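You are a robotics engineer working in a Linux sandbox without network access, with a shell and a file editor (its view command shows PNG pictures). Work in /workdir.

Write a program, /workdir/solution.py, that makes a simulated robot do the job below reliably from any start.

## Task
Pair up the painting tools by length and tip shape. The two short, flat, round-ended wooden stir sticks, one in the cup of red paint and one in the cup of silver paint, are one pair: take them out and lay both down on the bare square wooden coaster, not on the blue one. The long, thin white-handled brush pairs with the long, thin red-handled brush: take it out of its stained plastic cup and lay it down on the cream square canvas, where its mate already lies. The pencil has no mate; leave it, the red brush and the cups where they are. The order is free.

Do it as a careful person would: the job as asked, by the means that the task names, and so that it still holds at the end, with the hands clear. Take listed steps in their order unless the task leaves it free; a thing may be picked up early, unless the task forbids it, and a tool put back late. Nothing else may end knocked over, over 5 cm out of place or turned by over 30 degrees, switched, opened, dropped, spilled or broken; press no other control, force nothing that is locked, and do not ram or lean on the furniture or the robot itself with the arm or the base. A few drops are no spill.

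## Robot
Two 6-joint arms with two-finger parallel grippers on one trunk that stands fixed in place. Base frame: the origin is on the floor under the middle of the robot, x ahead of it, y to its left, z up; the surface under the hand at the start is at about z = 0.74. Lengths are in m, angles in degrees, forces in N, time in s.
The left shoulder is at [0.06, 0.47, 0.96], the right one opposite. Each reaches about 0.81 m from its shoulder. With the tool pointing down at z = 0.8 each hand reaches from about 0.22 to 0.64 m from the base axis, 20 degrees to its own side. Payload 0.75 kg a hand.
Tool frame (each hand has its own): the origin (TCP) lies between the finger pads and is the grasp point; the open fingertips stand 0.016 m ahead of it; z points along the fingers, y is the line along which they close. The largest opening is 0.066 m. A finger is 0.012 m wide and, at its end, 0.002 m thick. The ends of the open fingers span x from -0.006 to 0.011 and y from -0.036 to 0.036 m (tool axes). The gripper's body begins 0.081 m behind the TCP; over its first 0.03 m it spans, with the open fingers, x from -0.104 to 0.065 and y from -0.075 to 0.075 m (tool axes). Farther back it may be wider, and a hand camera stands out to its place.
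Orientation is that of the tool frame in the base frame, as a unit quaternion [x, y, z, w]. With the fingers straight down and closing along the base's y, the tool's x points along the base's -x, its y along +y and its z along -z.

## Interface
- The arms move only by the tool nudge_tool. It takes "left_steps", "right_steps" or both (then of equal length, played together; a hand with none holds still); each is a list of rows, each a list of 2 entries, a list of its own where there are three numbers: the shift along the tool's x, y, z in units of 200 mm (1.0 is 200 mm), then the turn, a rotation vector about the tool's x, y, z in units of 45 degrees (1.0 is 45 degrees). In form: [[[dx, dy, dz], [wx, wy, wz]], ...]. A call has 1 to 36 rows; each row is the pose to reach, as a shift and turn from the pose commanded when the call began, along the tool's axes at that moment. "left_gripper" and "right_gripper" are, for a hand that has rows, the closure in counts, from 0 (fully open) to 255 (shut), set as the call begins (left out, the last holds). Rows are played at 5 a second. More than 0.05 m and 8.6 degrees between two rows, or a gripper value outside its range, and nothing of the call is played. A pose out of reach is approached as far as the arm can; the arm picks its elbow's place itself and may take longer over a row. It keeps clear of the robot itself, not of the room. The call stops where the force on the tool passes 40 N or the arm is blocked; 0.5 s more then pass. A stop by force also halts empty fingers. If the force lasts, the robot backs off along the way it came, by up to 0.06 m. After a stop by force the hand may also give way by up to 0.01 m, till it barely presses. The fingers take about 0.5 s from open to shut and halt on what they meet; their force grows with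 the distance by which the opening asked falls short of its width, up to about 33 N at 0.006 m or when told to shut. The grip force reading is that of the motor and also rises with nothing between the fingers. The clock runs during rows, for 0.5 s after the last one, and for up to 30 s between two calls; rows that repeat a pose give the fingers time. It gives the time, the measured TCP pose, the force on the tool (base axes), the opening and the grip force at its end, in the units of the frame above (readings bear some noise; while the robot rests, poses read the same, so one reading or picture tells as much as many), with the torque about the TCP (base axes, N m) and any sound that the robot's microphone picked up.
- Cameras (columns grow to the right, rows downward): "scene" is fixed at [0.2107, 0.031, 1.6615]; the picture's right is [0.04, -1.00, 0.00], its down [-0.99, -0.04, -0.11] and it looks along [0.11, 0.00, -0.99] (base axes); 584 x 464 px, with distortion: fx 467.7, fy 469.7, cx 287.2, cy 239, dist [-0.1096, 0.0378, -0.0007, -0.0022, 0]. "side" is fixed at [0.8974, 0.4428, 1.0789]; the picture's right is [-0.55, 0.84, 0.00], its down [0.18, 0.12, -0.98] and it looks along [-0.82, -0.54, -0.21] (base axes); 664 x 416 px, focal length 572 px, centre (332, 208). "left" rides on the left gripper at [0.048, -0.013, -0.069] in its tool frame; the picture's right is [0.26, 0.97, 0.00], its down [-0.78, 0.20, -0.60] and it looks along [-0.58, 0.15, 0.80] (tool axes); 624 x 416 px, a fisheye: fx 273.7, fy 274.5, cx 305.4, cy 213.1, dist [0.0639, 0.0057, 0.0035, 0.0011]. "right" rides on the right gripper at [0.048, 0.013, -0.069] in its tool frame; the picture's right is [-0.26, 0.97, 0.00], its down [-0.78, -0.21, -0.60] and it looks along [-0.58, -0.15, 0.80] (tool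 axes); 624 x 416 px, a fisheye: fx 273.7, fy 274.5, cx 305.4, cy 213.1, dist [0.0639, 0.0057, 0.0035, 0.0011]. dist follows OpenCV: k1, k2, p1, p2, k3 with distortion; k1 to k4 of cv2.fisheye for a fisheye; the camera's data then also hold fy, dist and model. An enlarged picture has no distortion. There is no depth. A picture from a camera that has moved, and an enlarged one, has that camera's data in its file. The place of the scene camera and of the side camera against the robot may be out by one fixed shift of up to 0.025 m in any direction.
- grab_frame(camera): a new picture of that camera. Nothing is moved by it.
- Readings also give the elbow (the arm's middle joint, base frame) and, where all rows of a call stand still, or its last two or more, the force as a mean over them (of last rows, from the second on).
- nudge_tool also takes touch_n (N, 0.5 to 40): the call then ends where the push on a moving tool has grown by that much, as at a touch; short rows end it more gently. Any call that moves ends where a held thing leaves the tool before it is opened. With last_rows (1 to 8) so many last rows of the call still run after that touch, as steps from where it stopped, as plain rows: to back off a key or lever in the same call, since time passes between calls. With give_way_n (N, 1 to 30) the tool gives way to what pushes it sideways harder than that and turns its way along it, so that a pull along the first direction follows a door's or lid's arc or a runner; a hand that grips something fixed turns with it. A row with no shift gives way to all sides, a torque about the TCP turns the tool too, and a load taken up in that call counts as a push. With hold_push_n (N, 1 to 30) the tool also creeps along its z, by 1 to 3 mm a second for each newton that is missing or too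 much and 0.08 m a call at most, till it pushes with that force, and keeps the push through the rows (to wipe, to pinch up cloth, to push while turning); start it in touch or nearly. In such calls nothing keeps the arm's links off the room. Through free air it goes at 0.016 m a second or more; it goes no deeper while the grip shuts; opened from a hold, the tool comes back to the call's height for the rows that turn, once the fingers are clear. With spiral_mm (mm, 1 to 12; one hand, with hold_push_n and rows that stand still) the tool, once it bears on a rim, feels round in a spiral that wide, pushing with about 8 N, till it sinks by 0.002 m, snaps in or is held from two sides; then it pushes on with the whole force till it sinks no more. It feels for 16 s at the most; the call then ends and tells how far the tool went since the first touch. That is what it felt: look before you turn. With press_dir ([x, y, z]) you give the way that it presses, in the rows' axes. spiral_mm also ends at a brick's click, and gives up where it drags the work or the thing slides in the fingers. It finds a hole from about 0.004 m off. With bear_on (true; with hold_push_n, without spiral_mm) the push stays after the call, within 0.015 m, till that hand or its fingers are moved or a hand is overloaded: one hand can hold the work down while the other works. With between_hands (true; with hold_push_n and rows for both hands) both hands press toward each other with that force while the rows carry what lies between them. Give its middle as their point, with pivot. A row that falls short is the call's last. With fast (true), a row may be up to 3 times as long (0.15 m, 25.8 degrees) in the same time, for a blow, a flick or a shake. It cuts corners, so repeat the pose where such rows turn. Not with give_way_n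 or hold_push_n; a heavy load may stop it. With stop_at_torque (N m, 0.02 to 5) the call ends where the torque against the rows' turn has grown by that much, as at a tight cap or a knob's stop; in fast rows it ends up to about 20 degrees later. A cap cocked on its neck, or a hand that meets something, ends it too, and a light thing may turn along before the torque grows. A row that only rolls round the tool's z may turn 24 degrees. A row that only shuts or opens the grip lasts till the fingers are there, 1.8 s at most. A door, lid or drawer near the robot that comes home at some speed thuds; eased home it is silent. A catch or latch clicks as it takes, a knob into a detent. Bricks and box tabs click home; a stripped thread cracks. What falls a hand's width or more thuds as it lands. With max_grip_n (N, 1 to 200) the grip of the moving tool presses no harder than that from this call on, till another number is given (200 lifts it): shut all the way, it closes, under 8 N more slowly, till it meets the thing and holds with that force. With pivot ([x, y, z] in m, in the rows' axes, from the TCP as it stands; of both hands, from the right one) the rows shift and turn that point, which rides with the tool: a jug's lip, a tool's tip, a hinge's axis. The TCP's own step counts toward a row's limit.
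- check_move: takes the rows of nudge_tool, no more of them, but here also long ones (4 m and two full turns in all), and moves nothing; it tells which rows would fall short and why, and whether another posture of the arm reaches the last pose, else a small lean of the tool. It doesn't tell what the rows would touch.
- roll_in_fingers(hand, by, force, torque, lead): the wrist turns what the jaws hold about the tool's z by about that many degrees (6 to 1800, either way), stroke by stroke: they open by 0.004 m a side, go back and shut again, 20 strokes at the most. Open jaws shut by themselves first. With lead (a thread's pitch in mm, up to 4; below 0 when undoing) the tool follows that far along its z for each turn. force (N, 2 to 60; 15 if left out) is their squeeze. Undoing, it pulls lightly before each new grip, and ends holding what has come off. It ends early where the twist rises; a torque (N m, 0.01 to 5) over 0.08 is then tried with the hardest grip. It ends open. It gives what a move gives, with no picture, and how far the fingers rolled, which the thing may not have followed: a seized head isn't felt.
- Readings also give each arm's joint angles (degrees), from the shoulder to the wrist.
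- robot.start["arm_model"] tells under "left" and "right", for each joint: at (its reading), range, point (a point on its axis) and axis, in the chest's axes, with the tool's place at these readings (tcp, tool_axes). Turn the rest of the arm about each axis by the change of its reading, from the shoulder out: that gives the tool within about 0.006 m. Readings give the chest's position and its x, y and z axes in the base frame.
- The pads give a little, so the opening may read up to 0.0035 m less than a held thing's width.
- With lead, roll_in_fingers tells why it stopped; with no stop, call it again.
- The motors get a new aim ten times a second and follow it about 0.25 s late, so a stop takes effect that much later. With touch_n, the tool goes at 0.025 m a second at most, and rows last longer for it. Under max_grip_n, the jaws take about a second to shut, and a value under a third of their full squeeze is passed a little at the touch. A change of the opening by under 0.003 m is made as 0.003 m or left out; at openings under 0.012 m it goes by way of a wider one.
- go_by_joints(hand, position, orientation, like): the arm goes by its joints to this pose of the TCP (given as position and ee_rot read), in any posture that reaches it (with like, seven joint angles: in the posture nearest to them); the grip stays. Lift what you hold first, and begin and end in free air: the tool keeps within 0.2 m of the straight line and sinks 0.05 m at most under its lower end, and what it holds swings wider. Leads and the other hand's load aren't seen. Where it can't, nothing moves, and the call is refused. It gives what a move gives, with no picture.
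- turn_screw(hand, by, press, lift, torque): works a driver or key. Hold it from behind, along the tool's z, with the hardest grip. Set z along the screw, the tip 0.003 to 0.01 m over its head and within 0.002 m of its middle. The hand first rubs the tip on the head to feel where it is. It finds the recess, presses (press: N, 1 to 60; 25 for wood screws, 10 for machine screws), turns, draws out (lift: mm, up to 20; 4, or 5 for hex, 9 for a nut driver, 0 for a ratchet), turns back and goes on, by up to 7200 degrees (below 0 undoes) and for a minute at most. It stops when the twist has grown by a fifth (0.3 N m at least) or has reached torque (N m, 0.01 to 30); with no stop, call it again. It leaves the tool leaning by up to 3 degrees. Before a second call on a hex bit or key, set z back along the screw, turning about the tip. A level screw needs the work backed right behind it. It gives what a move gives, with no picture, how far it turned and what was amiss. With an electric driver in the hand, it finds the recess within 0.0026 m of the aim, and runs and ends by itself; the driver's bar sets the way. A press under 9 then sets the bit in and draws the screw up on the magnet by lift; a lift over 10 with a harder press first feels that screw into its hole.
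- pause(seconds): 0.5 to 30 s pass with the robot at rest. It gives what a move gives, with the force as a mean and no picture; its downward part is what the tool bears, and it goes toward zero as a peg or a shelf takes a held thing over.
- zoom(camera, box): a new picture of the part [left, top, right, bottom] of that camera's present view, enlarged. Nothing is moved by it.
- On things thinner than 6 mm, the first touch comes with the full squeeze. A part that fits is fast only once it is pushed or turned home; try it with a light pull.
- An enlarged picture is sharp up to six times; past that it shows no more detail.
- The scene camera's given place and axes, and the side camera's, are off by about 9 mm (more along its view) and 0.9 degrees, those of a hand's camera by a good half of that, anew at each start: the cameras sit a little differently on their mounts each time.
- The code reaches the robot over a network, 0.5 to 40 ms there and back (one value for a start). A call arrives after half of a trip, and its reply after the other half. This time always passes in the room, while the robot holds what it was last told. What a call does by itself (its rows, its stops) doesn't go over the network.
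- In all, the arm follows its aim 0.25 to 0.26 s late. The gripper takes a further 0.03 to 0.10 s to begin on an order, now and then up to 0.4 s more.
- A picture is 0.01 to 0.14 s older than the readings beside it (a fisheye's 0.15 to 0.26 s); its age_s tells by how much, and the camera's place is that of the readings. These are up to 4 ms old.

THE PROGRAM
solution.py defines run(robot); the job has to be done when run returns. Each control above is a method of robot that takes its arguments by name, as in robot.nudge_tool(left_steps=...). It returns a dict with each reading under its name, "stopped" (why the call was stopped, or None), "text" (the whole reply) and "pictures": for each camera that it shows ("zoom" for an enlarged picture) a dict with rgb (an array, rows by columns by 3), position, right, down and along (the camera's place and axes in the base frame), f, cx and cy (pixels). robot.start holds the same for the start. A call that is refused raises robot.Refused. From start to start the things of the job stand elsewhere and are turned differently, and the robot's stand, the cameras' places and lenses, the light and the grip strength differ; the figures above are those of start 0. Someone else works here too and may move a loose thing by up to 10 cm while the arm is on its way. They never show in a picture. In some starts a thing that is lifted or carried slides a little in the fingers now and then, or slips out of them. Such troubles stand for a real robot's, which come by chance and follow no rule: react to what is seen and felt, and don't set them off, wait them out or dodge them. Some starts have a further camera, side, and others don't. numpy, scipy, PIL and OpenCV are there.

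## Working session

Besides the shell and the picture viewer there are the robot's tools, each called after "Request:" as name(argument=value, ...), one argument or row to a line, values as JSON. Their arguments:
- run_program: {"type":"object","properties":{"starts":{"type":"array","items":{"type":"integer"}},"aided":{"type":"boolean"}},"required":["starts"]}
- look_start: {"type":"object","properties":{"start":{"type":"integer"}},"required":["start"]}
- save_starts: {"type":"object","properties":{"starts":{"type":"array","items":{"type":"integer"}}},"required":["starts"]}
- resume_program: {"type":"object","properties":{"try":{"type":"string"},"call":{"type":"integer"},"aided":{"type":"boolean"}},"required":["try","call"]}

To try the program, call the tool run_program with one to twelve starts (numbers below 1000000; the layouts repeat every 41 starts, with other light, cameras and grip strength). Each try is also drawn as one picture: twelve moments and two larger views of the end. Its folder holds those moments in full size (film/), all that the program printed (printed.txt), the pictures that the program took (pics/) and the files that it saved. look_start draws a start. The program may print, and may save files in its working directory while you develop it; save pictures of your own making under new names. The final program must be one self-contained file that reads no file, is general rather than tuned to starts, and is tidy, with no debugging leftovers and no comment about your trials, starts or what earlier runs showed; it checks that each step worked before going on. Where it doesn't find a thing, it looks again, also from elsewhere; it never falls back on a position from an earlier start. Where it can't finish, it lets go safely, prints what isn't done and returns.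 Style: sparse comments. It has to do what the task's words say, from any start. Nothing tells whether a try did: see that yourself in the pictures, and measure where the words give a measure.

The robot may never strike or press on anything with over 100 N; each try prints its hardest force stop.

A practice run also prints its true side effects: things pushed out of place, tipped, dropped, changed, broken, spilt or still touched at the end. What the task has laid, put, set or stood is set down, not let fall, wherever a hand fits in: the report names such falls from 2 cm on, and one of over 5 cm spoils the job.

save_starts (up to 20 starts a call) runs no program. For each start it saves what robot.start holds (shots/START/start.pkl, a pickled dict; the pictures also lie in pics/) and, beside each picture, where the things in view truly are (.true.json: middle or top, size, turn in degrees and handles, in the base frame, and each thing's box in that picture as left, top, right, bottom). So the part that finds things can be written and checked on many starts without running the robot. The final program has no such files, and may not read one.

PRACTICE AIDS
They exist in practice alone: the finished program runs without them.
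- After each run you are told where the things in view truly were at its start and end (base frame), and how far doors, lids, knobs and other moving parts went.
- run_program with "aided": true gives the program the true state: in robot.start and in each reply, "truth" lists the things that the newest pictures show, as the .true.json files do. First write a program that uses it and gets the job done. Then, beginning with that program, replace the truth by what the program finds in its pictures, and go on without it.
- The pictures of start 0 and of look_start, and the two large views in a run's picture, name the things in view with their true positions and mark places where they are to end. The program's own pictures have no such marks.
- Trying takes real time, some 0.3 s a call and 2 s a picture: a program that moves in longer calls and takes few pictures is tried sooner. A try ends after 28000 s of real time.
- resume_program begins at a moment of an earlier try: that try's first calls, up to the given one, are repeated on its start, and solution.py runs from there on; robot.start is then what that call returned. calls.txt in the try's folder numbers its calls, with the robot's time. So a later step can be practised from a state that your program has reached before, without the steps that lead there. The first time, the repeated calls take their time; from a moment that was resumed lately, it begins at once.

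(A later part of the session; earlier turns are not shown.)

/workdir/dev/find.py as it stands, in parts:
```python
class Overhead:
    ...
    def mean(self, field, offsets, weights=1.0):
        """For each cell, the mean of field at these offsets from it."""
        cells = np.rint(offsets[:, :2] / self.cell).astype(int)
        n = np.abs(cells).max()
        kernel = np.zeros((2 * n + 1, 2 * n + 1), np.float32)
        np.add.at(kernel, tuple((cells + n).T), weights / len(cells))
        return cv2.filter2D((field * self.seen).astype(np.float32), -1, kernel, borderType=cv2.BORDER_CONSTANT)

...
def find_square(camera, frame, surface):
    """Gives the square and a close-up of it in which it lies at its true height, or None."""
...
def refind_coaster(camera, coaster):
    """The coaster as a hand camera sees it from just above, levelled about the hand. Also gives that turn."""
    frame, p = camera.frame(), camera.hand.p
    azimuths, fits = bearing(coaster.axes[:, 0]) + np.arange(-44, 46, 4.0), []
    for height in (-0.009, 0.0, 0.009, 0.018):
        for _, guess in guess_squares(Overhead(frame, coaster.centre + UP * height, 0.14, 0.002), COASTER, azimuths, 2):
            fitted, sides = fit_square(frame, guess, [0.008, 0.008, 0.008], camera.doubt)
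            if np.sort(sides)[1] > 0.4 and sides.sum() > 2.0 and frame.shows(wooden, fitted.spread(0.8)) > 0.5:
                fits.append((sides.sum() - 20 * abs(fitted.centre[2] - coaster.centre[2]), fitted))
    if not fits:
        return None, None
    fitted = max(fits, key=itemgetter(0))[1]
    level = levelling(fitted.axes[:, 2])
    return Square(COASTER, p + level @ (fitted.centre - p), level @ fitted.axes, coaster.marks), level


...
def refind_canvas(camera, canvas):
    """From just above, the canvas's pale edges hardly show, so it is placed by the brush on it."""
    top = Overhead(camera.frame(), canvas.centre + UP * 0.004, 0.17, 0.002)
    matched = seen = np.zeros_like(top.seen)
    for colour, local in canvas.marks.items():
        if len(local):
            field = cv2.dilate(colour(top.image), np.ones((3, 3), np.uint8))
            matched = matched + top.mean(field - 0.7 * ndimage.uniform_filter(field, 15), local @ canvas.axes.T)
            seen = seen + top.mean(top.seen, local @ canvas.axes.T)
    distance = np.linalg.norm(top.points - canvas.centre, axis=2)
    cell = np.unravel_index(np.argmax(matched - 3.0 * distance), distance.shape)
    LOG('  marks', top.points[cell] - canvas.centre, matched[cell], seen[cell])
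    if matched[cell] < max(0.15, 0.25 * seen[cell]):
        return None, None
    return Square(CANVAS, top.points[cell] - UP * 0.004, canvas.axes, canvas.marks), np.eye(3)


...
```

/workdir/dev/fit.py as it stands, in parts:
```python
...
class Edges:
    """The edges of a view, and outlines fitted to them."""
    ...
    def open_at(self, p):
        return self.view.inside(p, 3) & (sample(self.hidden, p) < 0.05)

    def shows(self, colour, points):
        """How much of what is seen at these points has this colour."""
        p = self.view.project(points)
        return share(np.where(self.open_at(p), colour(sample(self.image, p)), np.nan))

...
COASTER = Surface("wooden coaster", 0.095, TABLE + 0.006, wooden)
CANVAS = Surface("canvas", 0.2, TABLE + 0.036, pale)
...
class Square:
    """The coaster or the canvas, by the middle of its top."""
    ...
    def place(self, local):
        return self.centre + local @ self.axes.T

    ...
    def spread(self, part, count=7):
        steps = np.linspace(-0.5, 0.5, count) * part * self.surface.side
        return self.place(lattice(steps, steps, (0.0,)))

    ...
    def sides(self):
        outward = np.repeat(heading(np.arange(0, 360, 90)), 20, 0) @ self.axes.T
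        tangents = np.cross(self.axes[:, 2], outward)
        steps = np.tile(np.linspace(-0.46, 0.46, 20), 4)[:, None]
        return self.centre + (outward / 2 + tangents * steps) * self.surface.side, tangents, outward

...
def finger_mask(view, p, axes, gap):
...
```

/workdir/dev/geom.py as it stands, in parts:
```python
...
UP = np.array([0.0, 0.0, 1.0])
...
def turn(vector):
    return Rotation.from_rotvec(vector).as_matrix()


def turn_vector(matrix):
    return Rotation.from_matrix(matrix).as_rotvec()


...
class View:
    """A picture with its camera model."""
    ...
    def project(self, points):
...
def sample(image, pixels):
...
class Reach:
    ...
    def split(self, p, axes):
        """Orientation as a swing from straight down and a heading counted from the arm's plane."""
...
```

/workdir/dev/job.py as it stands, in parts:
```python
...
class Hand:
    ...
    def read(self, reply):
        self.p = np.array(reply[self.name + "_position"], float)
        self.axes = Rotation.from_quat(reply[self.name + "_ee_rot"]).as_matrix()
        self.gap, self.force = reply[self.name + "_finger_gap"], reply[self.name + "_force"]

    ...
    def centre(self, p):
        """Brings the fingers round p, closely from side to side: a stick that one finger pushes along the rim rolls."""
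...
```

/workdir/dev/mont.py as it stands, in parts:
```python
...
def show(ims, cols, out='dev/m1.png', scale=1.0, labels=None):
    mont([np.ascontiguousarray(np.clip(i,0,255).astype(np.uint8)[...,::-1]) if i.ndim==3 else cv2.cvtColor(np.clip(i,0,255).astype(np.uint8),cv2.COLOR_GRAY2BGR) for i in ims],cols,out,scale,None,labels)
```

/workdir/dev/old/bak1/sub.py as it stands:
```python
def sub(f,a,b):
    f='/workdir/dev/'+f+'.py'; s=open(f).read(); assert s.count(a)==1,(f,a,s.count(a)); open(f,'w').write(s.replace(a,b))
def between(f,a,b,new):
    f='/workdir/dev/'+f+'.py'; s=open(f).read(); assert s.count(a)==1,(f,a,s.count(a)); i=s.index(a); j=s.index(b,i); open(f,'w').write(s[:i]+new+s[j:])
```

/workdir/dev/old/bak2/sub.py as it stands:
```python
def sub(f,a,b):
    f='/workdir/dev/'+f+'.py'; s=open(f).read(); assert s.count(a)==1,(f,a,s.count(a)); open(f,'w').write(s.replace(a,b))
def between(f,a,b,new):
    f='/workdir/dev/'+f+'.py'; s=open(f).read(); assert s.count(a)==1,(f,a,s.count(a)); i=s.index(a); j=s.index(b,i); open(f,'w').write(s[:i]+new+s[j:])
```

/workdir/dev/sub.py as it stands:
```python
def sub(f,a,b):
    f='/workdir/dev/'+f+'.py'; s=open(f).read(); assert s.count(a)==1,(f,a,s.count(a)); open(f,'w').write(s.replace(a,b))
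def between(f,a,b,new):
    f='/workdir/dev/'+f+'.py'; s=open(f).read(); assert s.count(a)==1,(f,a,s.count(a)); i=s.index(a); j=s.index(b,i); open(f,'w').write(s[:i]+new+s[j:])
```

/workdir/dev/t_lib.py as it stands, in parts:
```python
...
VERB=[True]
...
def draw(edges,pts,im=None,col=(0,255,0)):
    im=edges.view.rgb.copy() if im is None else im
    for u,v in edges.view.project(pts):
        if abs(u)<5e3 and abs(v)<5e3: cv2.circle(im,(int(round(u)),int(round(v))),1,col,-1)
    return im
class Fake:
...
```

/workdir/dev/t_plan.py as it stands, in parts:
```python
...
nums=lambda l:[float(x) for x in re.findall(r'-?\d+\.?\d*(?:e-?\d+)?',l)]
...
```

View /workdir/dev/m1.png

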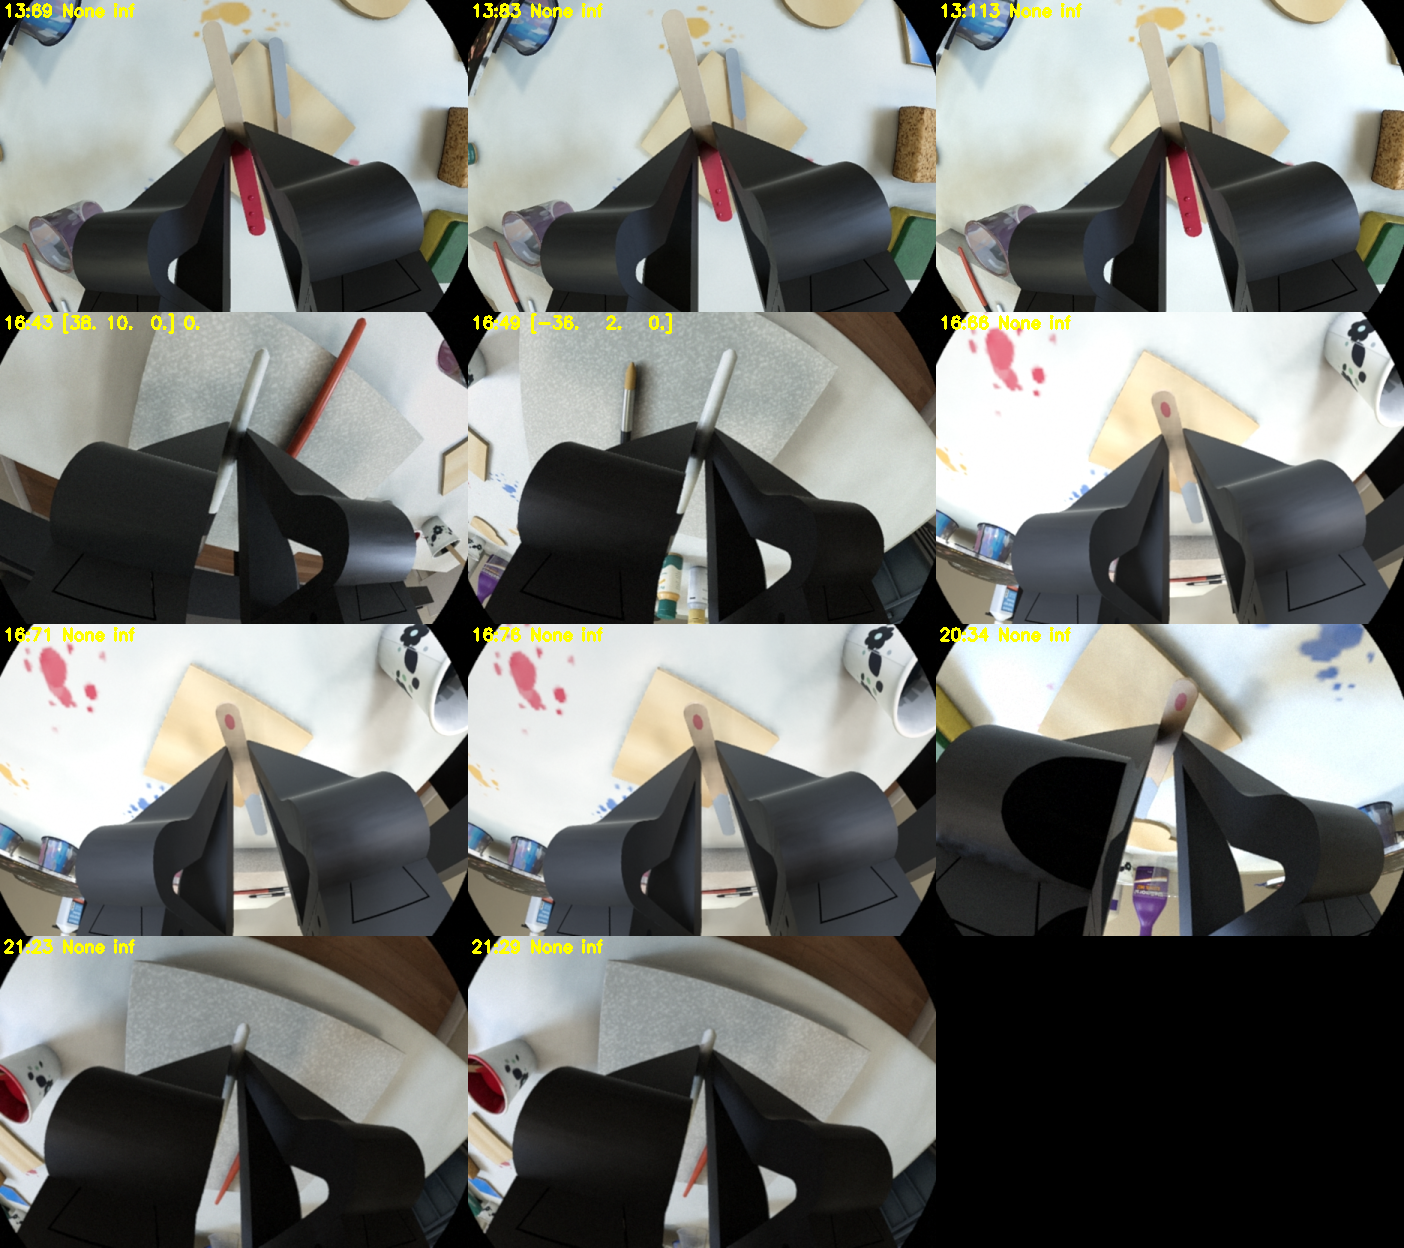

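```bash
cd /workdir; cat > dev/t_hov3.py <<'E'
exec(open('dev/t_plan.py').read())
VERB[0]=False
class H: pass
class Cam:
    doubt=4.0
    def __init__(s,k):
        s.hand=H(); s.hand.p=k['p']; v=View(k['pic']); m=k['mount']
        v.origin=v.origin+k['axes']@m[:3]; v.axes=turn(k['axes']@m[3:])@v.axes
        s.e=Edges(v,finger_mask(v,k['p'],k['axes'],k['gap']))
    def frame(s): return s.e
def cases(pats,kind):
    for d in sorted(sum([glob.glob('runs/'+p+'*') for p in pats],[])):
        L=pickle.load(open(d+'/log.pkl','rb')); shift=np.zeros(3); sq={}; pic=sv=None
        for l in open(d+'/log.txt'):
            if l.startswith('  pic'):
                i=int(l.split()[1])
                if 'scene' not in l: pic=i
                if L[i]['tag']=='survey' and L[i]['cam']=='scene': sv=(i,shift)
            if l.startswith('register'):
                new=np.array(nums(l)[3:6])/1e3; sq={k:(c+new-shift,a) for k,(c,a) in sq.items()}; shift=new
            for s in (COASTER,CANVAS):
                if l.startswith('SEEN '+s.name): x=nums(l); sq[s]=(np.array(x[:3]),x[3])
            if l.startswith('refound') and (CANVAS if 'brush' in L[pic]['tag'] else COASTER) is kind:
                c,a=sq[kind]; square=Square(kind,c,turn(UP*np.radians(a)))
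                if kind is CANVAS:
                    VB=VERB[0]; VERB[0]=False
                    f=find_square(Fake([x['pic'] for x in L[sv[0]+1:sv[0]+5] if x['zoom']]),Edges(View(L[sv[0]]['pic'])),CANVAS)[0]
                    square=Square(kind,c,f.axes,f.marks); VERB[0]=VB
                yield d[5:],pic,L[pic],square,(None if 'None' in l else np.array(nums(l)[:3]))
if __name__=='__main__':
    kind=COASTER if sys.argv[1]=='co' else CANVAS; ims=[]; lab=[]
    for d,pic,k,square,old in cases(sys.argv[2:],kind):
        cam=Cam(k); new,level=(refind_coaster if kind is COASTER else refind_canvas)(cam,square)
        n=None if new is None else (new.centre-square.centre)*1e3
        if n is None or old is None or np.linalg.norm(n-old)>5:
            print(d,pic,old if old is None else old.round(),n if n is None else n.round(),None if n is None else np.degrees(turn_vector(level)).round(1))
            im=draw(cam.e,square.sides()[0],None,(255,0,0))
            if new is not None:
                back=lambda P:k['p']+(P-k['p'])@level
                im=draw(cam.e,back(np.vstack([new.sides()[0]]+[new.place(m[::6]) for m in new.marks.values()])),im)
            ims.append(im[:300,60:560]); lab.append(f'{d[9:]}:{pic}')
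        else: print('.',end='')
    if ims: show(ims[:12],3,scale=0.9,labels=lab)
E
cat > /tmp/e.py <<'E'
exec(open('/workdir/dev/sub.py').read())
sub('find','''            if np.sort(sides)[1] > 0.4 and sides.sum() > 2.0 and frame.shows(wooden, fitted.spread(0.8)) > 0.5:''',
'''            corner = np.minimum(sides, np.roll(sides, 1)).max()
            if corner > 0.45 and sides.sum() > 1.4 and frame.shows(tan, fitted.spread(0.8)) > 0.5:''')
sub('find','''np.argmax(matched - 3.0 * distance)''','''np.argmax(matched - 0.25 * seen - 2.0 * distance)''')
sub('find','''max(0.15, 0.25 * seen[cell])''','''max(0.12, 0.3 * seen[cell])''')
E
python3 /tmp/e.py; python3 dev/t_hov3.py co 019 010 014_start2
```

```text
.010_start16 28 [ 4. -9. -4.] [1. 4. 2.] [-0.5  0.7  0. ]
............010_start23 26 [-9.  5. -0.] [-3.  2.  0.] [1.1 1.3 0. ]
010_start23 34 [-7. 14.  4.] [0. 7. 1.] [1.2 1.  0. ]
....014_start20 48 None [-8.  3.  2.] [-1.3  0.6  0. ]
...019_start13 69 None [-9. -5. -2.] [-0.1  1.2  0. ]
019_start13 83 None [-9. -3. -3.] [0.9 1.6 0. ]
019_start13 113 None [-10.  -3.  -3.] [1.  1.7 0. ]
019_start16 66 None [-4.  3.  2.] [ 0.5 -1.3  0. ]
019_start16 71 None [5. 6. 2.] [ 0.7 -0.9  0. ]
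019_start16 76 None [5. 6. 2.] [ 0.4 -1.   0. ]
.019_start20 34 None [-4. -6. -3.] [-1.4  0.6  0. ]
....
```

View /workdir/dev/m1.png

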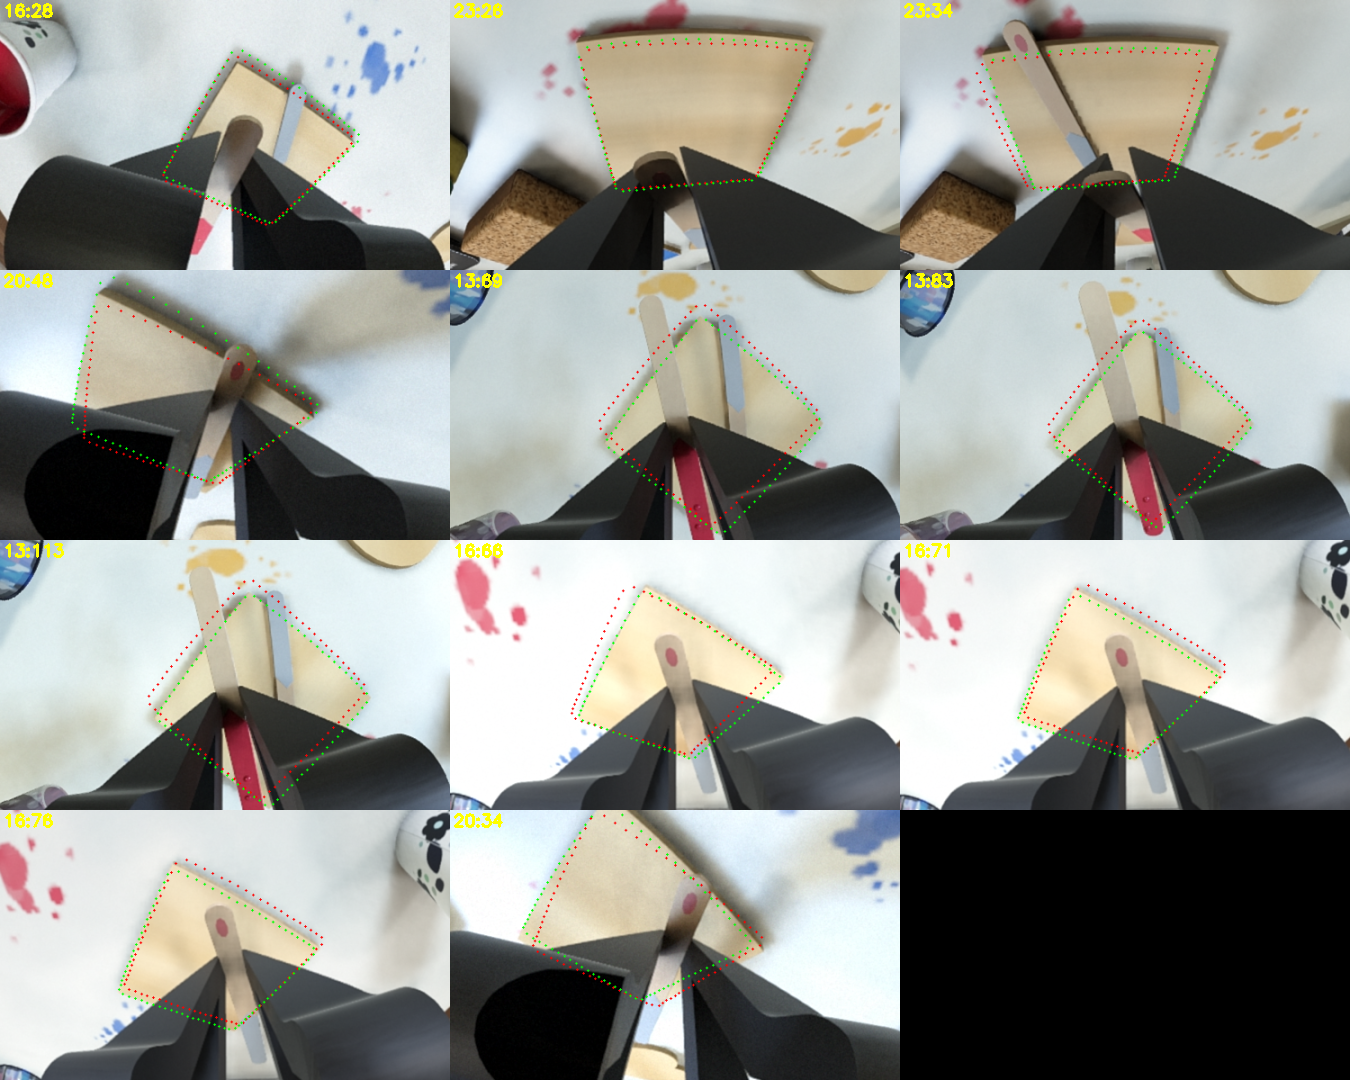

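```bash
cd /workdir; cat > /tmp/e.py <<'E'
exec(open('/workdir/dev/sub.py').read())
sub('find','''                fits.append((sides.sum() - 20 * abs(fitted.centre[2] - coaster.centre[2]), fitted))''',
'''                border = frame.shows(wooden, fitted.centre + 0.95 * (fitted.sides()[0] - fitted.centre))
                fits.append((sides.sum() + 1.5 * border - 20 * abs(fitted.centre[2] - coaster.centre[2]), fitted))''')
E
python3 /tmp/e.py; python3 dev/t_hov3.py co 010_start16 010_start23;  python3 dev/t_hov3.py ca 019 010 009
```

```text
.010_start16 28 [ 4. -9. -4.] [ 7.  0. -7.] [-0.2  0.9  0. ]
.010_start23 26 [-9.  5. -0.] [-3.  2.  0.] [1.1 1.3 0. ]
010_start23 34 [-7. 14.  4.] [0. 7. 1.] [1.2 1.  0. ]
...........010_start21 10 None None None
..010_start23 10 None None None
010_start23 16 None None None
..019_start13 19 [ 0. -6.  0.] [-10.  -6.   0.] [0. 0. 0.]
019_start16 43 [38. 10.  0.] [12.  4.  0.] [0. 0. 0.]
019_start16 49 [-36.   2.   0.] [-24.   4.   0.] [0. 0. 0.]
.019_start21 23 None None None
019_start21 29 None None None
```

View /workdir/dev/m1.png

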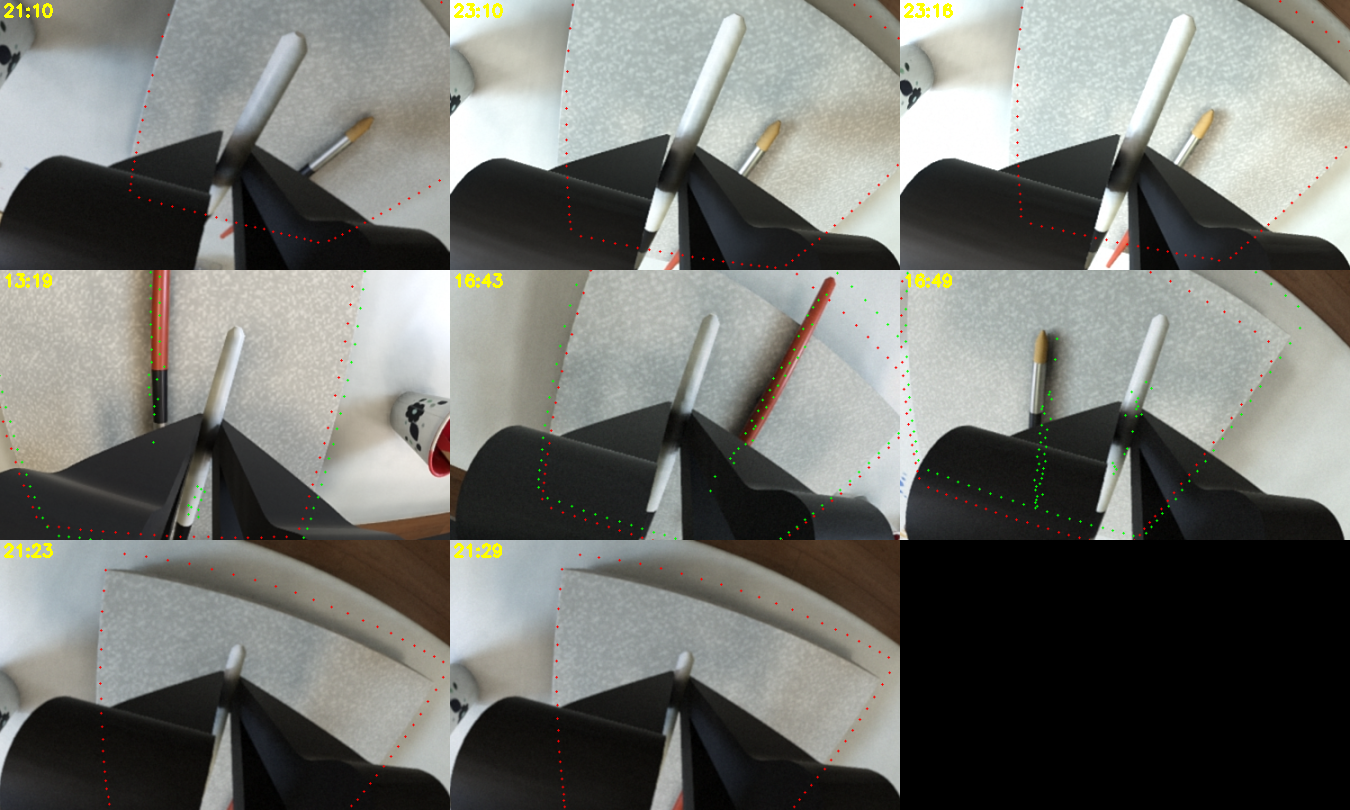

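```bash
cd /workdir; cat > /tmp/t.py <<'E'
__name__='x'
exec(open('dev/t_hov3.py').read())
ims=[];lab=[]
for d,pic,k,square,old in cases(['009','010'],CANVAS):
    cam=Cam(k); f=cam.e
    light=np.log(f.sharp.mean(-1)+0.05)
    fine=np.abs(cv2.GaussianBlur(light,(0,0),1.0)-cv2.GaussianBlur(light,(0,0),2.5))
    w=cv2.medianBlur(np.clip(fine*8000,0,255).astype(np.uint8),15).astype(np.float32)
    ins=sample(w,f.view.project(square.spread(0.8,15)))[f.open_at(f.view.project(square.spread(0.8,15)))]
    P,T,O=square.sides(); q=f.view.project(P+O*0.025); out=sample(w,q)[f.open_at(q)]
    print(d,np.percentile(ins,[10,50]),np.percentile(out,[50,80]))
    ims.append(draw(f,P,np.dstack([w*2*(1-f.hidden)]*3),(255,0,0))); lab.append(d[9:])
show(ims[:16],4,scale=0.55,labels=lab)
E
python3 /tmp/t.py
```

```text
009_start10 [50.009 72.229] [ 25.271 104.619]
009_start11 [32.015 61.406] [ 31.332 170.323]
009_start12 [58.513 80.375] [26.127 65.7  ]
009_start13 [37.011 78.008] [18.    99.675]
009_start14 [64.206 84.25 ] [15.875 41.768]
009_start15 [47.973 73.341] [29.133 77.71 ]
010_start16 [54.634 72.736] [20.844 35.688]
010_start17 [39.344 68.039] [20.5   25.994]
010_start18 [63.453 82.862] [24.4   37.595]
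010_start19 [44.188 63.937] [ 27.723 137.186]
010_start20 [57.87  80.978] [34.224 81.519]
010_start21 [40.9   66.669] [19.5   22.988]
010_start21 [39.791 67.362] [ 38.387 182.31 ]
010_start22 [36.582 54.344] [14.991 35.969]
010_start23 [61.131 82.795] [13.5   15.025]
010_start23 [61.29  79.734] [14.    18.218]
010_start24 [47.332 73.299] [19.915 75.159]
010_start25 [36.251 56.23 ] [23.363 81.771]
```

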